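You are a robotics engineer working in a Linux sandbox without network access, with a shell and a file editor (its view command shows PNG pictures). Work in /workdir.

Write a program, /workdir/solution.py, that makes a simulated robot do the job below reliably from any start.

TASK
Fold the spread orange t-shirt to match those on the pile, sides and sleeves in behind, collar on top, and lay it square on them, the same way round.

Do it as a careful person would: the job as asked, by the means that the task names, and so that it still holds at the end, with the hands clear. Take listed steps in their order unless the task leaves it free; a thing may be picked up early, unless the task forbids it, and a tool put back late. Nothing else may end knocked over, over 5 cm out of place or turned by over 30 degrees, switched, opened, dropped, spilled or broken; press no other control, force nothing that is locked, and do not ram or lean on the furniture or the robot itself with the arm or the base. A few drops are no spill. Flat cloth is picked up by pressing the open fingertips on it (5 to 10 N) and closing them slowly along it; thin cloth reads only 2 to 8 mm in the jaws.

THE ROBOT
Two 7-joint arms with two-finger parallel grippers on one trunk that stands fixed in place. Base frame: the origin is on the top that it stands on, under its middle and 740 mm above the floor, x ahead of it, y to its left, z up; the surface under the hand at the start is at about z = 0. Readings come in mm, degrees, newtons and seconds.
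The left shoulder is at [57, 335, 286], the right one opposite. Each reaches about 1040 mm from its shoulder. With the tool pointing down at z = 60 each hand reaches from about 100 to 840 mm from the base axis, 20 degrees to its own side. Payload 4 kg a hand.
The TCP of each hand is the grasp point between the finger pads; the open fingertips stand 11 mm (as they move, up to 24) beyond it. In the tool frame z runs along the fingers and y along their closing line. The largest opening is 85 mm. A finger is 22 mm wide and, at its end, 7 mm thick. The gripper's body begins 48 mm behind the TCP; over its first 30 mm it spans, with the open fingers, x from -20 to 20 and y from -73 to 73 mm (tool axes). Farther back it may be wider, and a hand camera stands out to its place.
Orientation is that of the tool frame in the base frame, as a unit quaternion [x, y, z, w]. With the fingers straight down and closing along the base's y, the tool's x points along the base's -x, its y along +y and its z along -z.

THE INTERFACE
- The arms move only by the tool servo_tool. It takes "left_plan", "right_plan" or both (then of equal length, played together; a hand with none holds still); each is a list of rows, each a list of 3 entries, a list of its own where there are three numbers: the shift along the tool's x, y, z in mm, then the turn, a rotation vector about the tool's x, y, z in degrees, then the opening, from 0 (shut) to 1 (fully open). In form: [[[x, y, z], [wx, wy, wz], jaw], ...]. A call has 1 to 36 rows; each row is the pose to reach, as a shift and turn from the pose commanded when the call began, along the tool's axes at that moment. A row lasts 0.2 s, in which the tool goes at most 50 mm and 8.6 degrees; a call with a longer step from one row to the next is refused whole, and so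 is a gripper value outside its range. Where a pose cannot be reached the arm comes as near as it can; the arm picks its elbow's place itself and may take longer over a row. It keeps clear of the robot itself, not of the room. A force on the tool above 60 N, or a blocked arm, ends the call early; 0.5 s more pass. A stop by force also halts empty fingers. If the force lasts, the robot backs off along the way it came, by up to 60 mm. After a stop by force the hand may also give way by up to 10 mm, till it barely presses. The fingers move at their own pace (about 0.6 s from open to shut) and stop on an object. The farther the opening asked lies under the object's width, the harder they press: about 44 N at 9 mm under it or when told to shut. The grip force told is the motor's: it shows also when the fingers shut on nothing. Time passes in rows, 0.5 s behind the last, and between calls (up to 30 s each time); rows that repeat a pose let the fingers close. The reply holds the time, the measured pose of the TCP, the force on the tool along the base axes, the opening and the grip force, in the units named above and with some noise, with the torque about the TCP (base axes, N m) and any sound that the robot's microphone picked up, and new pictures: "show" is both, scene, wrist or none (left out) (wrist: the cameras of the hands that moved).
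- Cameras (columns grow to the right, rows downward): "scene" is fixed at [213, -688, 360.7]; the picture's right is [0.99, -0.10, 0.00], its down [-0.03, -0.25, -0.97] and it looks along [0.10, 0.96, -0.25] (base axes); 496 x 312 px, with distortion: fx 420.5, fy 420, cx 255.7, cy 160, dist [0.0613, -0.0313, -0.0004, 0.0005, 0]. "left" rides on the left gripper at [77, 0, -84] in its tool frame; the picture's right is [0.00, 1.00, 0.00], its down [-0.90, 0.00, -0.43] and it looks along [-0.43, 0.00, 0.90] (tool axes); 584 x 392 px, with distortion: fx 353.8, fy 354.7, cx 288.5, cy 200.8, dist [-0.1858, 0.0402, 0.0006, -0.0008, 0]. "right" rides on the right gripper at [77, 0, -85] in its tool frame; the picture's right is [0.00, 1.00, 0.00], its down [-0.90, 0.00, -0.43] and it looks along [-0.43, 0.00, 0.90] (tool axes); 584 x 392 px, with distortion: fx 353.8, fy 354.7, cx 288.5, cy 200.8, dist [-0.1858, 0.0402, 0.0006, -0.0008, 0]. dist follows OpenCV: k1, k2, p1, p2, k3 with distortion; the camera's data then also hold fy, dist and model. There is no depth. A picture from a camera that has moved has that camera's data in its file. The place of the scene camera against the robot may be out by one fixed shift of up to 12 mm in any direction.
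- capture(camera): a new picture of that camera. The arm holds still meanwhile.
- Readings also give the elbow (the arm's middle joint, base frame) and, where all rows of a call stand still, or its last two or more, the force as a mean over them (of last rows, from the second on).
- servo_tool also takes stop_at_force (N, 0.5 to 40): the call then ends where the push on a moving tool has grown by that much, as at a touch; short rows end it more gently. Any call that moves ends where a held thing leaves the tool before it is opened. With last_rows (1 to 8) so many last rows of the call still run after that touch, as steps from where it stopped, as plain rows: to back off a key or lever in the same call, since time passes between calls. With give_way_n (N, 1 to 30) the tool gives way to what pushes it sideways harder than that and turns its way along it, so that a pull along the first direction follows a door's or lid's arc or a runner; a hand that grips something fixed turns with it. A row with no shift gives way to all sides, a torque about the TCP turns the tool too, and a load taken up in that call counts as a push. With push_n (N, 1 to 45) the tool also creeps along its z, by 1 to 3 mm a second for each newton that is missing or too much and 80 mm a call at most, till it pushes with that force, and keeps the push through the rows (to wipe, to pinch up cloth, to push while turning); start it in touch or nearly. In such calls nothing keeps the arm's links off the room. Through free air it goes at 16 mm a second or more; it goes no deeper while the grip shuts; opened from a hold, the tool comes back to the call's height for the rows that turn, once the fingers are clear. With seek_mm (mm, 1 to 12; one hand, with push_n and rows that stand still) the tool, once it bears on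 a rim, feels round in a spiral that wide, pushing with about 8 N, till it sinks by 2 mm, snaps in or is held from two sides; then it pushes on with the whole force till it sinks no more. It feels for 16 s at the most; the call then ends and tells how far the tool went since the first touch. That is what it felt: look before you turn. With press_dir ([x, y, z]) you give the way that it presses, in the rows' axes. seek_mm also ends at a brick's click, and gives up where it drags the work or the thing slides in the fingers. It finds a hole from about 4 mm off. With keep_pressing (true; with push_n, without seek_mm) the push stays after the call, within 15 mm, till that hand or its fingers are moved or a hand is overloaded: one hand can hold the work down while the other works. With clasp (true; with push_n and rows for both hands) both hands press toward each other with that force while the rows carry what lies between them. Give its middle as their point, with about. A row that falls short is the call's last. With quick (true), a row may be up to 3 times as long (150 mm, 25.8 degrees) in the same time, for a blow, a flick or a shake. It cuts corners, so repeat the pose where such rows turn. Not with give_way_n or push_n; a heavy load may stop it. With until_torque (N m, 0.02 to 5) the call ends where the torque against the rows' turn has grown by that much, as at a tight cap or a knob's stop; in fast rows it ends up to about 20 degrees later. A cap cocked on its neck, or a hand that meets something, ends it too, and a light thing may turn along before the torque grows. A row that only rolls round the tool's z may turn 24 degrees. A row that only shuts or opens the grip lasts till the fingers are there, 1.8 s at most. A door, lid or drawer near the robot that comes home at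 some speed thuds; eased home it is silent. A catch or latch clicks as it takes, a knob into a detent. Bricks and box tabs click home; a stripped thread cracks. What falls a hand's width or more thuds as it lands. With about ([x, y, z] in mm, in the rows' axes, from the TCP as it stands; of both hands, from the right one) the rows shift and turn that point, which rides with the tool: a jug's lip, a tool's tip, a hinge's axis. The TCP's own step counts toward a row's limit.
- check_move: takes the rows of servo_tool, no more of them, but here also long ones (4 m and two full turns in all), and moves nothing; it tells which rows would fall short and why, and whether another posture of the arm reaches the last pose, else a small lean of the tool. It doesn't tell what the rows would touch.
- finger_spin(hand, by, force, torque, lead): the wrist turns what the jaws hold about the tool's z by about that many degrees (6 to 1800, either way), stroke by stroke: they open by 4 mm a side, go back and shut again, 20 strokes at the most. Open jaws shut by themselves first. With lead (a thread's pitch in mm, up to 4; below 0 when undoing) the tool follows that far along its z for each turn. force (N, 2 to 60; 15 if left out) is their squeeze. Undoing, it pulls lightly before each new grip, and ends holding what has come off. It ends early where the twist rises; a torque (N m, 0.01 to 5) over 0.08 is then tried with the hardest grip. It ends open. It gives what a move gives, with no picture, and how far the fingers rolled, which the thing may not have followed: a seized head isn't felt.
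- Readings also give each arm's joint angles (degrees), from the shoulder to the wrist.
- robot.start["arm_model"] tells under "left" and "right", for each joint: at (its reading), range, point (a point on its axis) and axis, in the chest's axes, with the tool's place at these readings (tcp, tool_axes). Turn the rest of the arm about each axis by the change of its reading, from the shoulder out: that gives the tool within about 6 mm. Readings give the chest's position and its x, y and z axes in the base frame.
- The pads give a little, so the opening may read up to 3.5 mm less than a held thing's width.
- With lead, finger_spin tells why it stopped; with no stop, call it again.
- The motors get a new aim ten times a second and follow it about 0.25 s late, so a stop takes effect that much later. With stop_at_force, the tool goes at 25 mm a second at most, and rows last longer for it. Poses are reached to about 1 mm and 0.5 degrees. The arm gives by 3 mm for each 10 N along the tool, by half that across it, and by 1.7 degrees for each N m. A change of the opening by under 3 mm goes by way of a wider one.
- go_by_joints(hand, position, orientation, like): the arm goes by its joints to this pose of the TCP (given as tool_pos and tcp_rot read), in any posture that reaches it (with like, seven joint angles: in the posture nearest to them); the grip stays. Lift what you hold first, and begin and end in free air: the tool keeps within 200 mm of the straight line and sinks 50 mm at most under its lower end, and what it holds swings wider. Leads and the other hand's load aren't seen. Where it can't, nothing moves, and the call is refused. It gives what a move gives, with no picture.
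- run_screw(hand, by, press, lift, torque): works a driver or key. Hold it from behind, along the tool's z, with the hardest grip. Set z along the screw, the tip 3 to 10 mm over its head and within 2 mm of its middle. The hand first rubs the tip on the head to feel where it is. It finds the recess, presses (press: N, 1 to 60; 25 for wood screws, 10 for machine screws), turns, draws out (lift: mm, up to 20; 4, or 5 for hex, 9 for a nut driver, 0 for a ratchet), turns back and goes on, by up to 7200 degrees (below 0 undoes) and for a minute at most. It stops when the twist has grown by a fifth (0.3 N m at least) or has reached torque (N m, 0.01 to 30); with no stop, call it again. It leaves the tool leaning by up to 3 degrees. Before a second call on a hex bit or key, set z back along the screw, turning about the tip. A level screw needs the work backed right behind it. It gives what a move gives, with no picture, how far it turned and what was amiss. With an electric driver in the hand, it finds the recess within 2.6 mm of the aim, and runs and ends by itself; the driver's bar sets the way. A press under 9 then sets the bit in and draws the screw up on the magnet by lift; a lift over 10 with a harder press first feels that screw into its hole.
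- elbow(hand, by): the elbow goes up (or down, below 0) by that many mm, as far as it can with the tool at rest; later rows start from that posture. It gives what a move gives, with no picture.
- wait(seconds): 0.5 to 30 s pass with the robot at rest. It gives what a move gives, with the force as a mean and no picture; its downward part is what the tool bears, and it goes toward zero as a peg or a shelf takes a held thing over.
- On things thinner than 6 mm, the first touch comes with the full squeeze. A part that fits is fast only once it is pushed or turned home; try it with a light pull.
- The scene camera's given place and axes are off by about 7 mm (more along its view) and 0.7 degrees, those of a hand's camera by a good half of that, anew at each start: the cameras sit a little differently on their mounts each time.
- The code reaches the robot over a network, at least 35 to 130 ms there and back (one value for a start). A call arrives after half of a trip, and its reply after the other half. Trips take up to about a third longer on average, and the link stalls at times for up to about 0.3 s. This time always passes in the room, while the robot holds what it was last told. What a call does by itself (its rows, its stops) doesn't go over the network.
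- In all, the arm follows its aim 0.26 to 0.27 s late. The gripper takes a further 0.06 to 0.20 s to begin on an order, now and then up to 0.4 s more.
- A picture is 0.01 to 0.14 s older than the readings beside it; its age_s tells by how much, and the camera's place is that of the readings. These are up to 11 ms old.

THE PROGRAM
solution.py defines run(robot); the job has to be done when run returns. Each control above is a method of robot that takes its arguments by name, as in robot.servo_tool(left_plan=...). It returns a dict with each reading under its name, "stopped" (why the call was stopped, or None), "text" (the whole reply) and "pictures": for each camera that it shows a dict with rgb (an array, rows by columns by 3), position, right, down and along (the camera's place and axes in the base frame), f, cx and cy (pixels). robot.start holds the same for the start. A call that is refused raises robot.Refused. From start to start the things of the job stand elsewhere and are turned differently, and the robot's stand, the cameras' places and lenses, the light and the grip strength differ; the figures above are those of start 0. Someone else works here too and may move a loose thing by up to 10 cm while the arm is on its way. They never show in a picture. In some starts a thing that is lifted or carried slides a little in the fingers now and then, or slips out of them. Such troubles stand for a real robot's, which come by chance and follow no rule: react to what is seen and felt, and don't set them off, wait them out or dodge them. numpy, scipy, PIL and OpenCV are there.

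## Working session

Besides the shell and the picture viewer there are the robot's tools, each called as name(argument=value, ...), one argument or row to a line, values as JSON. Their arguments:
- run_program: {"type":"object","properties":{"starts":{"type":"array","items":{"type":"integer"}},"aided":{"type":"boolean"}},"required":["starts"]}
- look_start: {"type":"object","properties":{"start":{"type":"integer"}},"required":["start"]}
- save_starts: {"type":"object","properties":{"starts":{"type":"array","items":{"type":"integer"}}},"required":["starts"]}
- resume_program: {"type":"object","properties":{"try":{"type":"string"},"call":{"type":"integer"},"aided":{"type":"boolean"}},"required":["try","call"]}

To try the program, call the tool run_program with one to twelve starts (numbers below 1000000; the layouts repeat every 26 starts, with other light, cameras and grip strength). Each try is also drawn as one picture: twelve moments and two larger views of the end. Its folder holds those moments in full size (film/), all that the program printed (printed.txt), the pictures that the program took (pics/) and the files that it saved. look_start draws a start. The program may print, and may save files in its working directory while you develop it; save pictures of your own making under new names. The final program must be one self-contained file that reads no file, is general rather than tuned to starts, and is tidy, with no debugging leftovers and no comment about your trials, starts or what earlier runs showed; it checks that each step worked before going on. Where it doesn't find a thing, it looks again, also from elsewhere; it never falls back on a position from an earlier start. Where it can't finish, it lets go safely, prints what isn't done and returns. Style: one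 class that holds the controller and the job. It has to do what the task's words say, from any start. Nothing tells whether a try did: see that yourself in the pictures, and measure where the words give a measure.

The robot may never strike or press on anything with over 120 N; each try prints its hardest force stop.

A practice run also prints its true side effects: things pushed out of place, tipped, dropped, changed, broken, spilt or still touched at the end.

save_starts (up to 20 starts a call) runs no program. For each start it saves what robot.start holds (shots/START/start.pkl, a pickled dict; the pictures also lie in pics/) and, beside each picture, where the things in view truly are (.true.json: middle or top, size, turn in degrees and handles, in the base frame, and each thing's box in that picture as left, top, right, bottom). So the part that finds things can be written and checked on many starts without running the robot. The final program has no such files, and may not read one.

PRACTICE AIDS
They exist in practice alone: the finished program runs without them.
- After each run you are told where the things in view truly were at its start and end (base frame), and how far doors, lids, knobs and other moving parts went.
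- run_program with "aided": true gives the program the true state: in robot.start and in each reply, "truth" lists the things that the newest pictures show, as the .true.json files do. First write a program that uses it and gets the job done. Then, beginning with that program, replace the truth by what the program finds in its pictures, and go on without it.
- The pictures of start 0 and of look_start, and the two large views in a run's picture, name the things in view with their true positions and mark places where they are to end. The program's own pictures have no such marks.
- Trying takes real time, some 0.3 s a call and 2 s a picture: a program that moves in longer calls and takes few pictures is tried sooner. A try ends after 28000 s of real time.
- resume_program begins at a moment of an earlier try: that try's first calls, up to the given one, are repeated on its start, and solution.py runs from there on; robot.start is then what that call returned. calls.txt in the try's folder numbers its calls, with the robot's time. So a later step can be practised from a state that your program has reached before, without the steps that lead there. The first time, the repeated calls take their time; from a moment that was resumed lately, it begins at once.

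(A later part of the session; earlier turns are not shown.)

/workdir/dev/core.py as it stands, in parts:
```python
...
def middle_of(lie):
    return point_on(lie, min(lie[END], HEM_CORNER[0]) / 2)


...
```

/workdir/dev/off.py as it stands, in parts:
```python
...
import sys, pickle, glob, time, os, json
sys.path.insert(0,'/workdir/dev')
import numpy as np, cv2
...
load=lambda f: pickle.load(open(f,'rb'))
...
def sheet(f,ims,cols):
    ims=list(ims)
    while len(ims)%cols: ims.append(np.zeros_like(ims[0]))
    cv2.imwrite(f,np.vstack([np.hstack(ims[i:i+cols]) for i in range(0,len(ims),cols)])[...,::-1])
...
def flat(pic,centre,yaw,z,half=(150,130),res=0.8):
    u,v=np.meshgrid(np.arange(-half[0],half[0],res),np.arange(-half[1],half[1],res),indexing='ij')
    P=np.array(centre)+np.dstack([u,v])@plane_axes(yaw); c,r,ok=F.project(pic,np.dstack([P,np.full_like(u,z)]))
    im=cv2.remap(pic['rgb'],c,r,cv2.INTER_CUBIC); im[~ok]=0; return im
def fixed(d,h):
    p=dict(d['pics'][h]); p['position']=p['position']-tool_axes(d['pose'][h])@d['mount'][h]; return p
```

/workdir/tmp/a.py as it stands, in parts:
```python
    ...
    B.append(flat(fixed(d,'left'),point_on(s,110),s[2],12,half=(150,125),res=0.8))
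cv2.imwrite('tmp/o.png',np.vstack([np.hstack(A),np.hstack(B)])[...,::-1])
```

run_program(
  starts=[338,339,340,341,342,343,345,346,347,348,349,350],
)

```text
start 338: the program ran to its end; ended at 200 s after 95 calls; force stops 0; side effects: none; picture: runs/013_start338/film.png
truly, at the start (base frame, mm): orange t-shirt middle [328.0, -26.0, 2.0]; marker pack middle [470.0, -375.0, 10.0], turned -180.0 degrees; mini eraser middle [320.0, -375.0, 10.0], turned 176.0 degrees; brown mailer right inner wall middle [445.0, -471.0, 2.0], turned to 0.0 degrees (shut 90.0, open 0.0); folded orange t-shirt middle [328.0, 426.0, 31.0], turned 120.0 degrees; folded orange t-shirt middle [326.0, 438.0, 10.0], turned 118.0 degrees; brown mailer right wall top middle [445.0, -505.0, 2.0], turned to 0.0 degrees (shut 90.0, open 0.0); magnet pack middle [215.0, -375.0, 9.0], turned -177.0 degrees; brown mailer right outer wall middle [445.0, -540.0, 2.0], turned to 0.0 degrees (shut 90.0, open 0.0); brown mailer right front ear middle [537.0, -548.0, 2.0], turned to -0.0 degrees (shut 90.0, open 0.0)
truly, at the end (base frame, mm): orange t-shirt middle [341.0, 429.0, 55.0]; marker pack middle [470.0, -375.0, 10.0], turned -180.0 degrees; mini eraser middle [320.0, -375.0, 10.0], turned 176.0 degrees; folded orange t-shirt middle [328.0, 426.0, 31.0], turned 120.0 degrees; brown mailer right inner wall middle [445.0, -471.0, 2.0], turned to 0.0 degrees (shut 90.0, open 0.0); brown mailer right wall top middle [445.0, -505.0, 2.0], turned to 0.0 degrees (shut 90.0, open 0.0); folded orange t-shirt middle [326.0, 438.0, 10.0], turned 118.0 degrees; brown mailer right outer wall middle [445.0, -540.0, 2.0], turned to 0.0 degrees (shut 90.0, open 0.0);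 magnet pack middle [215.0, -375.0, 9.0], turned -177.0 degrees; brown mailer right back ear middle [353.0, -548.0, 2.0], turned to 0.0 degrees (shut 90.0, open 0.0); brown mailer right front ear middle [537.0, -548.0, 2.0], turned to -0.0 degrees (shut 90.0, open 0.0); brown mailer right lid wing middle [260.0, -560.0, 2.0], turned to 0.0 degrees (shut 90.0, open 0.0)
truly, parts that move: brown mailer right inner wall turns from 90 (shut) to 0 (open) degrees: 0 at the start, 0 to 0 on the way, 0 at the end; brown mailer right wall top turns from 90 (shut) to 0 (open) degrees: 0 at the start, 0 to 0 on the way, 0 at the end; brown mailer right outer wall turns from 90 (shut) to 0 (open) degrees: 0 at the start, 0 to 0 on the way, 0 at the end; brown mailer right front ear turns from 90 (shut) to 0 (open) degrees: -0 at the start, -0 to -0 on the way, -0 at the end; brown mailer right back ear turns from 90 (shut) to 0 (open) degrees: 0 at the start, 0 to 0 on the way, 0 at the end; brown mailer right lid wing turns from 90 (shut) to 0 (open) degrees: 0 at the start, 0 to 0 on the way, 0 at the end; brown mailer lid turns from 90 (shut) to 0 (open) degrees: -0 at the start, -0 to -0 on the way, -0 at the end; brown mailer back wall turns from 90 (shut) to 0 (open) degrees: -0 at the start, -0 to -0 on the way, -0 at the end

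start 339: the program ran to its end; ended at 194 s after 96 calls; force stops 0; side effects: none; picture: runs/013_start339/film.png
truly, at the start (base frame, mm): orange t-shirt middle [328.0, -4.0, 2.0]; marker pack middle [470.0, -425.0, 10.0], turned -180.0 degrees; mini eraser middle [320.0, -425.0, 10.0], turned 176.0 degrees; folded orange t-shirt middle [301.0, 366.0, 31.0], turned 59.0 degrees; brown mailer right inner wall middle [445.0, -521.0, 2.0], turned to 0.0 degrees (shut 90.0, open 0.0); folded orange t-shirt middle [308.0, 368.0, 10.0], turned 56.0 degrees; brown mailer right wall top middle [445.0, -555.0, 2.0], turned to 0.0 degrees (shut 90.0, open 0.0); magnet pack middle [215.0, -425.0, 9.0], turned -177.0 degrees; brown mailer right outer wall middle [445.0, -590.0, 2.0], turned to 0.0 degrees (shut 90.0, open 0.0); brown mailer right front ear middle [537.0, -597.0, 2.0], turned to -0.0 degrees (shut 90.0, open 0.0)
truly, at the end (base frame, mm): orange t-shirt middle [303.0, 364.0, 54.0]; marker pack middle [470.0, -425.0, 10.0], turned -180.0 degrees; mini eraser middle [320.0, -425.0, 10.0], turned 176.0 degrees; folded orange t-shirt middle [308.0, 368.0, 10.0], turned 56.0 degrees; brown mailer right inner wall middle [445.0, -521.0, 2.0], turned to 0.0 degrees (shut 90.0, open 0.0); brown mailer right wall top middle [445.0, -555.0, 2.0], turned to 0.0 degrees (shut 90.0, open 0.0); magnet pack middle [215.0, -425.0, 9.0], turned -177.0 degrees; brown mailer right outer wall middle [445.0, -590.0, 2.0], turned to 0.0 degrees (shut 90.0, open 0.0); brown mailer right back ear middle [354.0, -597.0, 2.0], turned to 0.0 degrees (shut 90.0, open 0.0); brown mailer right front ear middle [537.0, -597.0, 2.0], turned to -0.0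 degrees (shut 90.0, open 0.0)
truly, parts that move: brown mailer right inner wall turns from 90 (shut) to 0 (open) degrees: 0 at the start, 0 to 0 on the way, 0 at the end; brown mailer right wall top turns from 90 (shut) to 0 (open) degrees: 0 at the start, 0 to 0 on the way, 0 at the end; brown mailer right outer wall turns from 90 (shut) to 0 (open) degrees: 0 at the start, 0 to 0 on the way, 0 at the end; brown mailer right front ear turns from 90 (shut) to 0 (open) degrees: -0 at the start, -0 to -0 on the way, -0 at the end; brown mailer right lid wing turns from 90 (shut) to 0 (open) degrees: 0 at the start, 0 to 0 on the way, 0 at the end; brown mailer right back ear turns from 90 (shut) to 0 (open) degrees: 0 at the start, 0 to 0 on the way, 0 at the end

start 340: the program ran to its end; ended at 186 s after 95 calls; force stops 0; side effects: none; picture: runs/013_start340/film.png
truly, at the start (base frame, mm): orange t-shirt middle [304.0, -64.0, 2.0]; marker pack middle [470.0, -425.0, 10.0], turned -180.0 degrees; mini eraser middle [320.0, -425.0, 10.0], turned 176.0 degrees; folded orange t-shirt middle [305.0, 359.0, 31.0], turned 62.0 degrees; folded orange t-shirt middle [312.0, 361.0, 10.0], turned 59.0 degrees; brown mailer right inner wall middle [445.0, -521.0, 2.0], turned to 0.0 degrees (shut 90.0, open 0.0); brown mailer right wall top middle [445.0, -555.0, 2.0], turned to 0.0 degrees (shut 90.0, open 0.0); magnet pack middle [215.0, -425.0, 9.0], turned -177.0 degrees
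truly, at the end (base frame, mm): orange t-shirt middle [311.0, 354.0, 54.0]; marker pack middle [470.0, -425.0, 10.0], turned -180.0 degrees; mini eraser middle [320.0, -425.0, 10.0], turned 176.0 degrees; folded orange t-shirt middle [305.0, 359.0, 31.0], turned 62.0 degrees; folded orange t-shirt middle [312.0, 361.0, 10.0], turned 59.0 degrees; brown mailer right inner wall middle [445.0, -521.0, 2.0], turned to 0.0 degrees (shut 90.0, open 0.0); brown mailer right wall top middle [445.0, -555.0, 2.0], turned to 0.0 degrees (shut 90.0, open 0.0); magnet pack middle [215.0, -425.0, 9.0], turned -177.0 degrees; brown mailer right outer wall middle [445.0, -590.0, 2.0], turned to 0.0 degrees (shut 90.0, open 0.0); brown mailer right back ear middle [354.0, -597.0, 2.0], turned to 0.0 degrees (shut 90.0, open 0.0); brown mailer right front ear middle [537.0, -597.0, 2.0], turned to -0.0 degrees (shut 90.0, open 0.0)
truly, parts that move: brown mailer right inner wall turns from 90 (shut) to 0 (open) degrees: 0 at the start, 0 to 0 on the way, 0 at the end; brown mailer right wall top turns from 90 (shut) to 0 (open) degrees: 0 at the start, 0 to 0 on the way, 0 at the end; brown mailer right outer wall turns from 90 (shut) to 0 (open) degrees: 0 at the start, 0 to 0 on the way, 0 at the end; brown mailer right lid wing turns from 90 (shut) to 0 (open) degrees: 0 at the start, 0 to 0 on the way, 0 at the end; brown mailer right back ear turns from 90 (shut) to 0 (open) degrees: 0 at the start, 0 to 0 on the way, 0 at the end; brown mailer right front ear turns from 90 (shut) to 0 (open) degrees: -0 at the start, -0 to -0 on the way, -0 at the end; brown mailer lid turns from 90 (shut) to 0 (open) degrees: -0 at the start, -0 to -0 on the way, -0 at the end; brown mailer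 tuck flap turns from 90 (shut) to 0 (open) degrees: -0 at the start, -0 to -0 on the way, -0 at the end

start 341: the program ran to its end; ended at 199 s after 94 calls; force stops 0; side effects: none; picture: runs/013_start341/film.png
truly, at the start (base frame, mm): orange t-shirt middle [297.0, -73.0, 2.0]; marker pack middle [470.0, -475.0, 10.0], turned -180.0 degrees; mini eraser middle [320.0, -475.0, 10.0], turned 176.0 degrees; brown mailer right inner wall middle [445.0, -571.0, 2.0], turned to 0.0 degrees (shut 90.0, open 0.0); magnet pack middle [215.0, -475.0, 9.0], turned -177.0 degrees; brown mailer right wall top middle [445.0, -605.0, 2.0], turned to 0.0 degrees (shut 90.0, open 0.0); folded orange t-shirt middle [338.0, 378.0, 31.0], turned 100.0 degrees; folded orange t-shirt middle [336.0, 380.0, 10.0], turned 97.0 degrees; brown mailer right outer wall middle [445.0, -640.0, 2.0], turned to 0.0 degrees (shut 90.0, open 0.0); brown mailer right back ear middle [354.0, -647.0, 2.0], turned to 0.0 degrees (shut 90.0, open 0.0); brown mailer right front ear middle [537.0, -647.0, 2.0], turned to -0.0 degrees (shut 90.0, open 0.0)
truly, at the end (base frame, mm): orange t-shirt middle [346.0, 379.0, 56.0]; marker pack middle [470.0, -475.0, 10.0], turned -180.0 degrees; mini eraser middle [320.0, -475.0, 10.0], turned 176.0 degrees; brown mailer right inner wall middle [445.0, -571.0, 2.0], turned to 0.0 degrees (shut 90.0, open 0.0); magnet pack middle [215.0, -475.0, 9.0], turned -177.0 degrees; brown mailer right wall top middle [445.0, -605.0, 2.0], turned to 0.0 degrees (shut 90.0, open 0.0); brown mailer right outer wall middle [445.0, -640.0, 2.0], turned to 0.0 degrees (shut 90.0, open 0.0)
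truly, parts that move: brown mailer right inner wall turns from 90 (shut) to 0 (open) degrees: 0 at the start, 0 to 0 on the way, 0 at the end; brown mailer right wall top turns from 90 (shut) to 0 (open) degrees: 0 at the start, 0 to 0 on the way, 0 at the end; brown mailer right outer wall turns from 90 (shut) to 0 (open) degrees: 0 at the start, 0 to 0 on the way, 0 at the end; brown mailer right back ear turns from 90 (shut) to 0 (open) degrees: 0 at the start, 0 to 0 on the way, 0 at the end; brown mailer right front ear turns from 90 (shut) to 0 (open) degrees: -0 at the start, -0 to -0 on the way, -0 at the end; brown mailer right lid wing turns from 90 (shut) to 0 (open) degrees: 0 at the start, 0 to 0 on the way, 0 at the end

start 342: the program ran to its end; ended at 194 s after 96 calls; force stops 0; side effects: none; picture: runs/013_start342/film.png
truly, at the start (base frame, mm): orange t-shirt middle [296.0, -57.0, 2.0]; marker pack middle [470.0, -475.0, 10.0], turned -180.0 degrees; mini eraser middle [320.0, -475.0, 10.0], turned 176.0 degrees; brown mailer right inner wall middle [445.0, -571.0, 2.0], turned to 0.0 degrees (shut 90.0, open 0.0); folded orange t-shirt middle [311.0, 382.0, 31.0], turned 83.0 degrees; magnet pack middle [215.0, -475.0, 9.0], turned -177.0 degrees; folded orange t-shirt middle [314.0, 397.0, 10.0], turned 80.0 degrees
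truly, at the end (base frame, mm): orange t-shirt middle [315.0, 383.0, 55.0]; folded orange t-shirt middle [311.0, 382.0, 31.0], turned 83.0 degrees; marker pack middle [470.0, -475.0, 10.0], turned -180.0 degrees; mini eraser middle [320.0, -475.0, 10.0], turned 176.0 degrees; folded orange t-shirt middle [314.0, 397.0, 10.0], turned 80.0 degrees; brown mailer right inner wall middle [445.0, -571.0, 2.0], turned to 0.0 degrees (shut 90.0, open 0.0); magnet pack middle [215.0, -475.0, 9.0], turned -177.0 degrees; brown mailer right wall top middle [445.0, -605.0, 2.0], turned to 0.0 degrees (shut 90.0, open 0.0); brown mailer right outer wall middle [445.0, -640.0, 2.0], turned to 0.0 degrees (shut 90.0, open 0.0)
truly, parts that move: brown mailer right inner wall turns from 90 (shut) to 0 (open) degrees: 0 at the start, 0 to 0 on the way, 0 at the end; brown mailer right wall top turns from 90 (shut) to 0 (open) degrees: 0 at the start, 0 to 0 on the way, 0 at the end; brown mailer right lid wing turns from 90 (shut) to 0 (open) degrees: 0 at the start, 0 to 0 on the way, 0 at the end; brown mailer right back ear turns from 90 (shut) to 0 (open) degrees: 0 at the start, 0 to 0 on the way, 0 at the end; brown mailer right outer wall turns from 90 (shut) to 0 (open) degrees: 0 at the start, 0 to 0 on the way, 0 at the end

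start 343: the program ran to its end; ended at 184 s after 95 calls; force stops 0; side effects: none; picture: runs/013_start343/film.png
truly, at the start (base frame, mm): orange t-shirt middle [269.0, 43.0, 2.0]; marker pack middle [470.0, -325.0, 10.0], turned -180.0 degrees; mini eraser middle [320.0, -325.0, 10.0], turned 176.0 degrees; folded orange t-shirt middle [248.0, 521.0, 31.0], turned 123.0 degrees; folded orange t-shirt middle [245.0, 532.0, 10.0], turned 120.0 degrees; brown mailer right inner wall middle [445.0, -421.0, 2.0], turned to 0.0 degrees (shut 90.0, open 0.0)
truly, at the end (base frame, mm): orange t-shirt middle [256.0, 525.0, 55.0]; marker pack middle [470.0, -325.0, 10.0], turned -180.0 degrees; brown mailer right inner wall middle [445.0, -421.0, 2.0], turned to 0.0 degrees (shut 90.0, open 0.0); mini eraser middle [320.0, -325.0, 10.0], turned 176.0 degrees; brown mailer right wall top middle [445.0, -455.0, 2.0], turned to 0.0 degrees (shut 90.0, open 0.0); folded orange t-shirt middle [248.0, 521.0, 31.0], turned 123.0 degrees; brown mailer right outer wall middle [445.0, -490.0, 2.0], turned to 0.0 degrees (shut 90.0, open 0.0); brown mailer right back ear middle [353.0, -497.0, 2.0], turned to 0.0 degrees (shut 90.0, open 0.0); folded orange t-shirt middle [245.0, 532.0, 10.0], turned 120.0 degrees; brown mailer right front ear middle [537.0, -497.0, 2.0], turned to -0.0 degrees (shut 90.0, open 0.0); magnet pack middle [215.0, -325.0, 9.0], turned -177.0 degrees; brown mailer right lid wing middle [260.0, -509.0, 2.0], turned to 0.0 degrees (shut 90.0, open 0.0); brown mailer middle [445.0, -620.0, 2.0], turned 90.0 degrees; brown mailer back wall middle [352.0, -620.0, 2.0], turned to -0.0 degrees (shut 90.0, open 0.0); brown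 mailer front wall middle [538.0, -620.0, 2.0], turned to 0.0 degrees (shut 90.0, open 0.0)
truly, parts that move: brown mailer right inner wall turns from 90 (shut) to 0 (open) degrees: 0 at the start, 0 to 0 on the way, 0 at the end; brown mailer right wall top turns from 90 (shut) to 0 (open) degrees: 0 at the start, 0 to 0 on the way, 0 at the end; brown mailer right back ear turns from 90 (shut) to 0 (open) degrees: 0 at the start, 0 to 0 on the way, 0 at the end; brown mailer right lid wing turns from 90 (shut) to 0 (open) degrees: 0 at the start, 0 to 0 on the way, 0 at the end; brown mailer right outer wall turns from 90 (shut) to 0 (open) degrees: 0 at the start, 0 to 0 on the way, 0 at the end; brown mailer right front ear turns from 90 (shut) to 0 (open) degrees: -0 at the start, -0 to -0 on the way, -0 at the end; brown mailer lid turns from 90 (shut) to 0 (open) degrees: -0 at the start, -0 to -0 on the way, -0 at the end; brown mailer back wall turns from 90 (shut) to 0 (open) degrees: -0 at the start, -0 to -0 on the way, -0 at the end

start 345: the program ran to its end; ended at 189 s after 94 calls; force stops 0; side effects: none; picture: runs/013_start345/film.png
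truly, at the start (base frame, mm): orange t-shirt middle [278.0, 56.0, 2.0]; marker pack middle [470.0, -325.0, 10.0], turned -180.0 degrees; folded orange t-shirt middle [357.0, 452.0, 31.0], turned 67.0 degrees; folded orange t-shirt middle [363.0, 454.0, 10.0], turned 65.0 degrees; mini eraser middle [320.0, -325.0, 10.0], turned 176.0 degrees; brown mailer right inner wall middle [445.0, -421.0, 2.0], turned to 0.0 degrees (shut 90.0, open 0.0); brown mailer right wall top middle [445.0, -455.0, 2.0], turned to 0.0 degrees (shut 90.0, open 0.0); brown mailer right front ear middle [537.0, -497.0, 2.0], turned to -0.0 degrees (shut 90.0, open 0.0); magnet pack middle [215.0, -325.0, 9.0], turned -177.0 degrees; brown mailer right outer wall middle [445.0, -490.0, 2.0], turned to 0.0 degrees (shut 90.0, open 0.0)
truly, at the end (base frame, mm): orange t-shirt middle [369.0, 446.0, 55.0]; marker pack middle [470.0, -325.0, 10.0], turned -180.0 degrees; brown mailer right inner wall middle [445.0, -421.0, 2.0], turned to 0.0 degrees (shut 90.0, open 0.0); mini eraser middle [320.0, -325.0, 10.0], turned 176.0 degrees; brown mailer right wall top middle [445.0, -455.0, 2.0], turned to 0.0 degrees (shut 90.0, open 0.0); folded orange t-shirt middle [357.0, 452.0, 31.0], turned 67.0 degrees; brown mailer right outer wall middle [445.0, -490.0, 2.0], turned to 0.0 degrees (shut 90.0, open 0.0); folded orange t-shirt middle [363.0, 454.0, 10.0], turned 65.0 degrees; brown mailer right back ear middle [353.0, -497.0, 2.0], turned to 0.0 degrees (shut 90.0, open 0.0); brown mailer right front ear middle [537.0, -497.0, 2.0], turned to -0.0 degrees (shut 90.0, open 0.0); magnet pack middle [215.0, -325.0, 9.0], turned -177.0 degrees; brown mailer right lid wing middle [260.0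, -509.0, 2.0], turned to 0.0 degrees (shut 90.0, open 0.0); brown mailer middle [445.0, -620.0, 2.0], turned 90.0 degrees; brown mailer back wall middle [352.0, -620.0, 2.0], turned to -0.0 degrees (shut 90.0, open 0.0); brown mailer front wall middle [538.0, -620.0, 2.0], turned to 0.0 degrees (shut 90.0, open 0.0)
truly, parts that move: brown mailer right inner wall turns from 90 (shut) to 0 (open) degrees: 0 at the start, 0 to 0 on the way, 0 at the end; brown mailer right wall top turns from 90 (shut) to 0 (open) degrees: 0 at the start, 0 to 0 on the way, 0 at the end; brown mailer right front ear turns from 90 (shut) to 0 (open) degrees: -0 at the start, -0 to -0 on the way, -0 at the end; brown mailer right outer wall turns from 90 (shut) to 0 (open) degrees: 0 at the start, 0 to 0 on the way, 0 at the end; brown mailer right back ear turns from 90 (shut) to 0 (open) degrees: 0 at the start, 0 to 0 on the way, 0 at the end; brown mailer right lid wing turns from 90 (shut) to 0 (open) degrees: 0 at the start, 0 to 0 on the way, 0 at the end; brown mailer lid turns from 90 (shut) to 0 (open) degrees: -0 at the start, -0 to -0 on the way, -0 at the end; brown mailer back wall turns from 90 (shut) to 0 (open) degrees: -0 at the start, -0 to -0 on the way, -0 at the end

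start 346: the program ran to its end; ended at 184 s after 94 calls; force stops 0; side effects: none; picture: runs/013_start346/film.png
truly, at the start (base frame, mm): orange t-shirt middle [286.0, -64.0, 2.0]; marker pack middle [470.0, -475.0, 10.0], turned -180.0 degrees; mini eraser middle [320.0, -475.0, 10.0], turned 176.0 degrees; folded orange t-shirt middle [378.0, 298.0, 31.0], turned 109.0 degrees; brown mailer right inner wall middle [445.0, -571.0, 2.0], turned to 0.0 degrees (shut 90.0, open 0.0); magnet pack middle [215.0, -475.0, 9.0], turned -177.0 degrees; folded orange t-shirt middle [375.0, 303.0, 10.0], turned 106.0 degrees; brown mailer right wall top middle [445.0, -605.0, 2.0], turned to 0.0 degrees (shut 90.0, open 0.0); brown mailer right outer wall middle [445.0, -640.0, 2.0], turned to 0.0 degrees (shut 90.0, open 0.0); brown mailer right back ear middle [354.0, -647.0, 2.0], turned to 0.0 degrees (shut 90.0, open 0.0); brown mailer right front ear middle [537.0, -647.0, 2.0], turned to -0.0 degrees (shut 90.0, open 0.0); brown mailer right lid wing middle [260.0, -659.0, 2.0], turned to 0.0 degrees (shut 90.0, open 0.0)
truly, at the end (base frame, mm): orange t-shirt middle [379.0, 303.0, 55.0]; marker pack middle [470.0, -475.0, 10.0], turned -180.0 degrees; folded orange t-shirt middle [378.0, 298.0, 31.0], turned 109.0 degrees; mini eraser middle [320.0, -475.0, 10.0], turned 176.0 degrees; folded orange t-shirt middle [375.0, 303.0, 10.0], turned 106.0 degrees; brown mailer right inner wall middle [445.0, -571.0, 2.0], turned to 0.0 degrees (shut 90.0, open 0.0); magnet pack middle [215.0, -475.0, 9.0], turned -177.0 degrees; brown mailer right wall top middle [445.0, -605.0, 2.0], turned to 0.0 degrees (shut 90.0, open 0.0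); brown mailer right outer wall middle [445.0, -640.0, 2.0], turned to 0.0 degrees (shut 90.0, open 0.0)
truly, parts that move: brown mailer right inner wall turns from 90 (shut) to 0 (open) degrees: 0 at the start, 0 to 0 on the way, 0 at the end; brown mailer right wall top turns from 90 (shut) to 0 (open) degrees: 0 at the start, 0 to 0 on the way, 0 at the end; brown mailer right outer wall turns from 90 (shut) to 0 (open) degrees: 0 at the start, 0 to 0 on the way, 0 at the end; brown mailer right back ear turns from 90 (shut) to 0 (open) degrees: 0 at the start, 0 to 0 on the way, 0 at the end; brown mailer right front ear turns from 90 (shut) to 0 (open) degrees: -0 at the start, -0 to -0 on the way, -0 at the end; brown mailer right lid wing turns from 90 (shut) to 0 (open) degrees: 0 at the start, 0 to 0 on the way, 0 at the end

start 347: the program ran to its end; ended at 183 s after 92 calls; force stops 0; side effects: none; picture: runs/013_start347/film.png
truly, at the start (base frame, mm): orange t-shirt middle [284.0, 35.0, 2.0]; marker pack middle [470.0, -375.0, 10.0], turned -180.0 degrees; mini eraser middle [320.0, -375.0, 10.0], turned 176.0 degrees; brown mailer right inner wall middle [445.0, -471.0, 2.0], turned to 0.0 degrees (shut 90.0, open 0.0); folded orange t-shirt middle [383.0, 459.0, 31.0], turned 123.0 degrees; brown mailer right wall top middle [445.0, -505.0, 2.0], turned to 0.0 degrees (shut 90.0, open 0.0); folded orange t-shirt middle [381.0, 470.0, 10.0], turned 121.0 degrees; magnet pack middle [215.0, -375.0, 9.0], turned -177.0 degrees; brown mailer right outer wall middle [445.0, -540.0, 2.0], turned to 0.0 degrees (shut 90.0, open 0.0); brown mailer right front ear middle [537.0, -547.0, 2.0], turned to -0.0 degrees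 (shut 90.0, open 0.0); brown mailer right back ear middle [354.0, -547.0, 2.0], turned to 0.0 degrees (shut 90.0, open 0.0)
truly, at the end (base frame, mm): orange t-shirt middle [396.0, 466.0, 55.0]; marker pack middle [470.0, -375.0, 10.0], turned -180.0 degrees; mini eraser middle [320.0, -375.0, 10.0], turned 176.0 degrees; folded orange t-shirt middle [383.0, 459.0, 31.0], turned 123.0 degrees; brown mailer right inner wall middle [445.0, -471.0, 2.0], turned to 0.0 degrees (shut 90.0, open 0.0); brown mailer right wall top middle [445.0, -505.0, 2.0], turned to 0.0 degrees (shut 90.0, open 0.0); folded orange t-shirt middle [381.0, 470.0, 10.0], turned 121.0 degrees; brown mailer right outer wall middle [445.0, -540.0, 2.0], turned to 0.0 degrees (shut 90.0, open 0.0); magnet pack middle [215.0, -375.0, 9.0], turned -177.0 degrees; brown mailer right back ear middle [354.0, -547.0, 2.0], turned to 0.0 degrees (shut 90.0, open 0.0); brown mailer right front ear middle [537.0, -547.0, 2.0], turned to -0.0 degrees (shut 90.0, open 0.0); brown mailer right lid wing middle [260.0, -559.0, 2.0], turned to 0.0 degrees (shut 90.0, open 0.0)
truly, parts that move: brown mailer right inner wall turns from 90 (shut) to 0 (open) degrees: 0 at the start, 0 to 0 on the way, 0 at the end; brown mailer right wall top turns from 90 (shut) to 0 (open) degrees: 0 at the start, 0 to 0 on the way, 0 at the end; brown mailer right outer wall turns from 90 (shut) to 0 (open) degrees: 0 at the start, 0 to 0 on the way, 0 at the end; brown mailer right front ear turns from 90 (shut) to 0 (open) degrees: -0 at the start, -0 to -0 on the way, -0 at the end; brown mailer right back ear turns from 90 (shut) to 0 (open) degrees: 0 at the start, 0 to 0 on the way, 0 at the end; brown mailer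 right lid wing turns from 90 (shut) to 0 (open) degrees: 0 at the start, 0 to 0 on the way, 0 at the end

start 348: the program ran to its end; ended at 220 s after 98 calls; force stops 0; side effects: none; picture: runs/013_start348/film.png
truly, at the start (base frame, mm): orange t-shirt middle [269.0, 36.0, 2.0]; marker pack middle [470.0, -325.0, 10.0], turned -180.0 degrees; mini eraser middle [320.0, -325.0, 10.0], turned 176.0 degrees; folded orange t-shirt middle [236.0, 510.0, 31.0], turned 77.0 degrees; folded orange t-shirt middle [240.0, 520.0, 10.0], turned 74.0 degrees; magnet pack middle [215.0, -325.0, 9.0], turned -177.0 degrees; brown mailer right inner wall middle [445.0, -421.0, 2.0], turned to 0.0 degrees (shut 90.0, open 0.0); brown mailer right wall top middle [445.0, -455.0, 2.0], turned to 0.0 degrees (shut 90.0, open 0.0)
truly, at the end (base frame, mm): orange t-shirt middle [239.0, 508.0, 55.0]; marker pack middle [470.0, -325.0, 10.0], turned -180.0 degrees; mini eraser middle [320.0, -325.0, 10.0], turned 176.0 degrees; brown mailer right inner wall middle [445.0, -421.0, 2.0], turned to 0.0 degrees (shut 90.0, open 0.0); brown mailer right wall top middle [445.0, -455.0, 2.0], turned to 0.0 degrees (shut 90.0, open 0.0); folded orange t-shirt middle [237.0, 510.0, 31.0], turned 77.0 degrees; brown mailer right outer wall middle [445.0, -490.0, 2.0], turned to 0.0 degrees (shut 90.0, open 0.0); brown mailer right back ear middle [353.0, -497.0, 2.0], turned to 0.0 degrees (shut 90.0, open 0.0); folded orange t-shirt middle [240.0, 520.0, 10.0], turned 74.0 degrees; brown mailer right front ear middle [537.0, -497.0, 2.0], turned to -0.0 degrees (shut 90.0, open 0.0); magnet pack middle [215.0, -325.0, 9.0], turned -177.0 degrees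; brown mailer right lid wing middle [260.0, -509.0, 2.0], turned to 0.0 degrees (shut 90.0, open 0.0); brown mailer middle [445.0, -620.0, 2.0], turned 90.0 degrees; brown mailer back wall middle [352.0, -620.0, 2.0], turned to -0.0 degrees (shut 90.0, open 0.0); brown mailer front wall middle [538.0, -620.0, 2.0], turned to 0.0 degrees (shut 90.0, open 0.0)
truly, parts that move: brown mailer right inner wall turns from 90 (shut) to 0 (open) degrees: 0 at the start, 0 to 0 on the way, 0 at the end; brown mailer right wall top turns from 90 (shut) to 0 (open) degrees: 0 at the start, 0 to 0 on the way, 0 at the end; brown mailer right lid wing turns from 90 (shut) to 0 (open) degrees: 0 at the start, 0 to 0 on the way, 0 at the end; brown mailer right back ear turns from 90 (shut) to 0 (open) degrees: 0 at the start, 0 to 0 on the way, 0 at the end; brown mailer right outer wall turns from 90 (shut) to 0 (open) degrees: 0 at the start, 0 to 0 on the way, 0 at the end; brown mailer right front ear turns from 90 (shut) to 0 (open) degrees: -0 at the start, -0 to -0 on the way, -0 at the end; brown mailer tuck flap turns from 90 (shut) to 0 (open) degrees: -0 at the start, -0 to -0 on the way, -0 at the end; brown mailer lid turns from 90 (shut) to 0 (open) degrees: -0 at the start, -0 to -0 on the way, -0 at the end

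start 349: the program ran to its end; ended at 133 s after 64 calls; force stops 0; side effects: none; picture: runs/013_start349/film.png
truly, at the start (base frame, mm): orange t-shirt middle [307.0, -64.0, 2.0]; folded orange t-shirt middle [291.0, 331.0, 31.0], turned 102.0 degrees; marker pack middle [470.0, -425.0, 10.0], turned -180.0 degrees; mini eraser middle [320.0, -425.0, 10.0], turned 176.0 degrees; folded orange t-shirt middle [289.0, 333.0, 10.0], turned 99.0 degrees
truly, at the end (base frame, mm): orange t-shirt middle [369.0, -55.0, 13.0]; folded orange t-shirt middle [291.0, 331.0, 31.0], turned 102.0 degrees; marker pack middle [470.0, -425.0, 10.0], turned -180.0 degrees; folded orange t-shirt middle [289.0, 333.0, 10.0], turned 99.0 degrees; mini eraser middle [320.0, -425.0, 10.0], turned 176.0 degrees
truly, parts that move: brown mailer right inner wall turns from 90 (shut) to 0 (open) degrees: 0 at the start, 0 to 0 on the way, 0 at the end; brown mailer right lid wing turns from 90 (shut) to 0 (open) degrees: 0 at the start, 0 to 0 on the way, 0 at the end; brown mailer right back ear turns from 90 (shut) to 0 (open) degrees: 0 at the start, 0 to 0 on the way, 0 at the end; brown mailer right wall top turns from 90 (shut) to 0 (open) degrees: 0 at the start, 0 to 0 on the way, 0 at the end; brown mailer right outer wall turns from 90 (shut) to 0 (open) degrees: 0 at the start, 0 to 0 on the way, 0 at the end; brown mailer right front ear turns from 90 (shut) to 0 (open) degrees: -0 at the start, -0 to -0 on the way, -0 at the end; brown mailer lid turns from 90 (shut) to 0 (open) degrees: -0 at the start, -0 to -0 on the way, -0 at the end; brown mailer tuck flap turns from 90 (shut) to 0 (open) degrees: -0 at the start, -0 to -0 on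 the way, -0 at the end
Not done: the arms cannot reach where they are needed

start 350: the program ran to its end; ended at 119 s after 65 calls; force stops 0; side effects: none; picture: runs/013_start350/film.png
truly, at the start (base frame, mm): orange t-shirt middle [285.0, -53.0, 2.0]; marker pack middle [470.0, -425.0, 10.0], turned -180.0 degrees; mini eraser middle [320.0, -425.0, 10.0], turned 176.0 degrees; folded orange t-shirt middle [271.0, 394.0, 31.0], turned 101.0 degrees; folded orange t-shirt middle [268.0, 396.0, 10.0], turned 98.0 degrees; brown mailer right inner wall middle [445.0, -521.0, 2.0], turned to 0.0 degrees (shut 90.0, open 0.0); brown mailer right wall top middle [445.0, -555.0, 2.0], turned to 0.0 degrees (shut 90.0, open 0.0); magnet pack middle [215.0, -425.0, 9.0], turned -177.0 degrees
truly, at the end (base frame, mm): orange t-shirt middle [364.0, -30.0, 12.0]; marker pack middle [470.0, -425.0, 10.0], turned -180.0 degrees; mini eraser middle [320.0, -425.0, 10.0], turned 176.0 degrees; folded orange t-shirt middle [271.0, 394.0, 31.0], turned 101.0 degrees
truly, parts that move: brown mailer right inner wall turns from 90 (shut) to 0 (open) degrees: 0 at the start, 0 to 0 on the way, 0 at the end; brown mailer right wall top turns from 90 (shut) to 0 (open) degrees: 0 at the start, 0 to 0 on the way, 0 at the end; brown mailer right outer wall turns from 90 (shut) to 0 (open) degrees: 0 at the start, 0 to 0 on the way, 0 at the end; brown mailer right lid wing turns from 90 (shut) to 0 (open) degrees: 0 at the start, 0 to 0 on the way, 0 at the end; brown mailer right back ear turns from 90 (shut) to 0 (open) degrees: 0 at the start, 0 to 0 on the way, 0 at the end; brown mailer right front ear turns from 90 (shut) to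 0 (open) degrees: -0 at the start, -0 to -0 on the way, -0 at the end; brown mailer lid turns from 90 (shut) to 0 (open) degrees: -0 at the start, -0 to -0 on the way, -0 at the end; brown mailer tuck flap turns from 90 (shut) to 0 (open) degrees: -0 at the start, -0 to -0 on the way, -0 at the end
Not done: the arms cannot reach where they are needed
```

```bash
cd /workdir; for n in 349 350; do echo == $n; tail -n 22 runs/013_start$n/log.txt | cut -c1-330; done; grep -h STRAIGHT runs/013*/log.txt | cut -c1-170 | head -50; grep -c "ODD" runs/013*/log.txt
```

```text
== 349
       l [390.4,-55.7,334.9,180.2,0.3,17.8] Fz -0.3 w 85.2 gf 0.1 [48,20,-14,80,22,73,-67]
       r [429.6,-338.9,329.9,-130.1,-0.,-0.1] Fz 0.1 w 84.5 gf 0.1 [-53,20,-70,92,19,82,30]
VIEW 8 t=120.5 real=2018 ['left'] 12.0
FIND_OUTLINE -> [246.1,-64.,4.2,86.8,86.8,221.2]
STRAY 22.0 0
FOLD -> None
   play t=125.8 rows=18 gap=3   
       l [313.3,366.3,359.7,59.9,0.1,24.9] Fz -0.3 w 85.2 gf 0.0 [89,-27,86,97,4,96,114]
       r [430.6,-341.2,330.2,-129.9,0.1,-0.] Fz -1.2 w 85.5 gf 0.0 [-53,20,-70,91,20,82,31]
VIEW 9 t=125.8 real=2026 ['left'] 42.0
FIND_OUTLINE -> [185.2,309.,11.8,87.7,87.7,215.9]
READ_PILE -> True
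   play t=129.7 rows=13 gap=82   ODD ['left hand out of reach, approached as far as the arm can: row 11 (row 11: joint 1 at its end (1 is at the shoulder); short by 38.0 mm and 2.0 degrees)']
       l [350.8,15.8,191.,54.7,0.1,4.6] Fz -0.3 w 85.2 gf 0.0 [175,-50,95,103,49,74,34]
   play t=130.5 rows=3 gap=81   ODD ['left hand out of reach, approached as far as the arm can: row 1 (row 1: joint 1 at its end (1 is at the shoulder); short by 40.0 mm and 3.0 degrees)']
       l [352.,15.3,191.2,54.7,-0.5,4.4] Fz -0.9 w 85.2 gf 0.2 [175,-50,95,103,50,74,34]
   play t=131.2 rows=3 gap=80   ODD ['left hand out of reach, approached as far as the arm can: row 1 (row 1: joint 1 at its end (1 is at the shoulder); short by 38.0 mm and 2.0 degrees)']
       l [352.9,13.9,190.9,55.3,-0.5,4.4] Fz -0.1 w 85.2 gf 0.0 [175,-50,95,103,50,74,33]
   play t=133.2 rows=7 gap=3   
       l [354.,15.1,291.6,55.3,-0.5,4.4] Fz -0.5 w 85.2 gf 0.0 [174,-44,88,91,42,87,39]
       r [431.3,-341.5,427.2,-129.9,0.1,-0.] Fz 0.1 w 85.0 gf 0.1 [-50,19,-71,74,18,99,33]
END t 133.2 real 2033 shirt [246.1,-64.,4.2,86.8,86.8,221.2] pile [191.5,306.8,11.8,90.,90.,212.] [295.2,328.4] mount [-3.7,-5.5,0.] [-5.7,0.8,-0.]
== 350
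       l [384.6,-35.8,331.6,180.1,-0.1,17.9] Fz -0.1 w 84.8 gf 0.0 [40,19,-26,84,26,72,-70]
       r [431.2,-342.5,331.9,-130.3,-0.2,0.2] Fz -0.1 w 85.1 gf 0.0 [-48,16,-59,91,14,80,37]
VIEW 8 t=105.5 real=1779 ['left'] 12.0
FIND_OUTLINE -> [237.4,-45.8,7.6,89.,89.,224.]
STRAY 22.0 0
FOLD -> None
   play t=111.1 rows=18 gap=4   
       l [325.3,441.7,362.2,59.9,-0.,25.2] Fz 0.4 w 84.8 gf 0.0 [92,-29,98,89,8,102,124]
       r [431.,-338.3,328.8,-129.8,0.1,-0.] Fz -0.5 w 85.1 gf 0.1 [-47,16,-59,92,14,80,36]
VIEW 9 t=111.1 real=1786 ['left'] 42.0
FIND_OUTLINE -> [165.1,375.6,9.9,88.6,88.6,218.1]
READ_PILE -> True
   play t=115.2 rows=14 gap=61   ODD ['left hand out of reach, approached as far as the arm can: row 12 (row 12: joint 1 at its end (1 is at the shoulder); short by 16.0 mm and 1.0 degrees)']
       l [347.5,25.2,177.2,55.5,-0.,2.9] Fz 0.6 w 84.8 gf 0.0 [175,-53,94,105,53,76,29]
   play t=116.0 rows=3 gap=62   ODD ['left hand out of reach, approached as far as the arm can: row 1 (row 1: joint 1 at its end (1 is at the shoulder); short by 31.0 mm and 1.0 degrees)']
       l [347.4,25.6,177.4,55.4,-0.,2.9] Fz -0.3 w 84.8 gf 0.0 [175,-52,94,105,53,76,29]
   play t=116.7 rows=3 gap=62   ODD ['left hand out of reach, approached as far as the arm can: row 1 (row 1: joint 1 at its end (1 is at the shoulder); short by 32.0 mm and 1.0 degrees)']
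       l [347.4,25.6,177.4,55.4,-0.,2.9] Fz -0.5 w 84.8 gf 0.1 [175,-52,94,105,53,76,29]
   play t=118.7 rows=7 gap=2   
       l [348.3,27.3,276.8,56.,-0.1,2.8] Fz -0.7 w 84.8 gf 0.0 [173,-46,86,95,44,87,35]
       r [429.3,-338.,425.5,-129.8,0.1,-0.] Fz -0.1 w 85.1 gf 0.1 [-46,15,-60,75,13,97,38]
END t 118.7 real 1793 shirt [237.4,-45.8,7.6,89.,89.,224.] pile [171.5,373.7,9.9,90.,90.,212.] [275.9,392.] mount [-4.5,-0.3,0.] [-2.,2.4,0.]
STRAIGHTEN 3.0 [-29,34,-71,82,32,86,139] [-14,33,-50,86,26,74,141] -> [-11,14,-22,92,5,76,138] [-14,33,-50,86,26,74,141]
STRAIGHTEN 7.7 [68,20,35,83,0,66,-37] [-53,20,-70,92,19,81,31] -> [-10,14,-22,92,5,76,-13] [-10,13,-22,92,5,76,38]
STRAIGHTEN 3.5 [1,24,-42,87,16,75,136] [-41,36,-83,88,35,87,138] -> [1,24,-42,87,16,75,136] [-11,14,-22,92,5,76,138]
STRAIGHTEN 4.5 [67,23,29,78,1,68,-41] [-45,16,-56,91,13,80,38] -> [-11,14,-23,92,6,76,-13] [-45,16,-56,92,13,80,38]
STRAIGHTEN 3.3 [6,23,-34,85,13,76,139] [-36,33,-77,84,32,88,141] -> [6,23,-34,85,13,76,139] [-11,14,-23,91,5,76,137]
STRAIGHTEN 4.5 [68,24,32,77,-1,69,-40] [-45,15,-55,92,12,80,39] -> [-10,14,-22,92,5,76,-13] [-45,15,-55,92,12,80,39]
STRAIGHTEN 6.6 [19,26,-22,85,10,71,138] [121,-44,78,101,43,90,133] -> [19,26,-22,85,10,71,138] [-10,13,-21,92,5,76,138]
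STRAIGHTEN 4.9 [73,22,43,82,-5,67,-33] [-46,16,-58,92,13,80,37] -> [-10,14,-21,92,5,76,-12] [-46,16,-58,92,13,80,37]
STRAIGHTEN 3.4 [25,27,-16,80,8,74,139] [-40,35,-81,87,34,87,139] -> [25,27,-16,80,8,74,139] [-10,14,-22,92,5,76,138]
STRAIGHTEN 4.8 [71,20,39,83,-3,66,-35] [-47,16,-58,92,13,80,37] -> [-10,13,-22,92,5,76,-13] [-47,16,-58,92,13,80,37]
STRAIGHTEN 15.3 [36,31,64,86,-28,81,-150] [-1,34,-39,81,22,73,141] -> [-8,14,-20,91,5,76,138] [-1,34,-39,81,22,73,141]
STRAIGHTEN 3.2 [51,18,9,83,10,66,-46] [-53,20,-70,92,19,82,31] -> [51,18,9,83,10,66,-46] [-10,14,-22,91,5,76,37]
STRAIGHTEN 6.3 [14,22,-24,80,9,80,142] [114,-41,77,103,40,89,138] -> [14,22,-24,80,9,80,142] [-10,13,-21,92,5,76,138]
STRAIGHTEN 4.6 [70,21,35,82,-1,67,-37] [-46,16,-58,92,14,80,37] -> [-9,13,-20,92,5,76,-12] [-46,16,-58,92,14,80,37]
STRAIGHTEN 3.3 [48,18,4,83,12,66,-48] [-54,22,-73,92,21,82,29] -> [48,18,4,83,12,66,-48] [-11,14,-23,91,5,76,38]
STRAIGHTEN 7.2 [134,-55,80,102,54,91,120] [6,23,-33,86,13,74,139] -> [-8,13,-19,92,4,76,138] [6,23,-33,86,13,74,139]
STRAIGHTEN 8.7 [91,38,87,83,-36,76,-8] [-52,19,-67,92,17,81,33] -> [-10,14,-22,91,5,76,-13] [-10,14,-22,91,5,76,38]
STRAIGHTEN 3.1 [6,22,-30,93,12,68,141] [-34,33,-73,86,32,84,140] -> [6,22,-30,93,12,68,141] [-10,14,-22,92,6,76,137]
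runs/013_start338/log.txt:0
runs/013_start339/log.txt:0
runs/013_start340/log.txt:0
runs/013_start341/log.txt:0
runs/013_start342/log.txt:0
runs/013_start343/log.txt:0
runs/013_start345/log.txt:0
runs/013_start346/log.txt:0
runs/013_start347/log.txt:0
runs/013_start348/log.txt:0
runs/013_start349/log.txt:3
runs/013_start350/log.txt:3
```

```bash
cd /workdir; cat > tmp/fin.py <<'E'
import sys; sys.path.insert(0,'/workdir/dev')
from off import *
ims=[]
for r in sys.argv[1:]:
    fs=sorted(glob.glob(r+'/v*.pkl')); d=load(fs[-1])
    if d['height']!=62: continue
    p=d['pile']; im=flat(fixed(d,'left'),middle_of(p),p[2],62,half=(140,120),res=0.96).copy()
    im=np.clip(im*(150/np.percentile(im,80)),0,255).astype('u1')
    cv2.rectangle(im,(int((120-94.5)/.96),int((140-118)/.96)),(int((120+94.5)/.96),int((140+111)/.96)),(0,255,255),1)
    cv2.putText(im,r.split('start')[1],(3,14),0,.5,(0,255,0)); ims.append(im)
sheet('tmp/o.png',ims,5)
E
python3 tmp/fin.py runs/013*; grep -h "^END" runs/013*/log.txt | cut -c1-150; grep -l "TUCK\|UNMOVED -> False\|PINCH -> False\|PUT_BACK" runs/013*/log.txt
```

```text
END t 199.6 real 3592 shirt [245.1,370.,31.1,90.,90.,212.] pile [241.2,376.6,29.6,90.,90.,212.] [333.5,428.8] mount [2.,1.3,-0.] [4.9,-3.5,0.]
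END t 193.7 real 3824 shirt [215.8,433.8,-35.6,90.,90.,212.] pile [211.2,416.4,-31.1,90.,90.,212.] [302.,361.6] mount [-1.9,-2.,-0.] [5.6,-5.5,0.]
END t 186.2 real 3387 shirt [209.3,411.4,-27.3,90.,90.,212.] pile [214.8,404.6,-28.3,90.,90.,212.] [308.1,354.4] mount [3.7,-3.1,-0.] [-4.,-3.8,0.]
END t 198.9 real 3728 shirt [233.7,362.5,10.1,90.,90.,212.] pile [240.1,360.8,9.6,90.,90.,212.] [344.7,378.5] mount [-2.4,-1.4,-0.] [-3.3,-3.9,0.]
END t 193.7 real 3782 shirt [209.2,403.7,-8.7,90.,90.,212.] pile [211.8,393.6,-7.2,90.,90.,212.] [316.9,380.3] mount [0.3,-4.8,0.] [-0.1,-1.4,0.]
END t 184.0 real 3604 shirt [164.9,456.6,34.3,90.,90.,212.] pile [162.3,464.1,32.8,90.,90.,212.] [251.4,521.5] mount [-1.6,-2.7,-0.] [4.1,0.2,-0.]
END t 189.1 real 3120 shirt [261.5,478.8,-18.8,90.,90.,212.] pile [263.6,490.3,-22.8,90.,90.,212.] [361.4,449.3] mount [1.1,0.5,-0.] [1.,0.6,-0.]
END t 183.4 real 3165 shirt [266.,273.4,17.,90.,90.,212.] pile [280.9,265.8,18.5,90.,90.,212.] [381.5,299.4] mount [5.2,-6.,0.] [1.8,-3.,0.]
END t 182.5 real 3723 shirt [303.2,394.9,35.2,90.,90.,212.] pile [301.7,400.7,33.7,90.,90.,212.] [389.9,459.5] mount [-4.5,1.6,-0.] [-6.3,-2.7,-0.]
END t 219.8 real 4146 shirt [129.7,526.3,-10.7,90.,90.,212.] pile [134.9,531.5,-13.2,90.,90.,212.] [238.1,507.3] mount [2.2,0.1,-0.] [0.5,-12.4,-0.]
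END t 133.2 real 2033 shirt [246.1,-64.,4.2,86.8,86.8,221.2] pile [191.5,306.8,11.8,90.,90.,212.] [295.2,328.4] mount [-3.7,-5.5,0.] [-5.7,0.8,-0.]
END t 118.7 real 1793 shirt [237.4,-45.8,7.6,89.,89.,224.] pile [171.5,373.7,9.9,90.,90.,212.] [275.9,392.] mount [-4.5,-0.3,0.] [-2.,2.4,0.]
```

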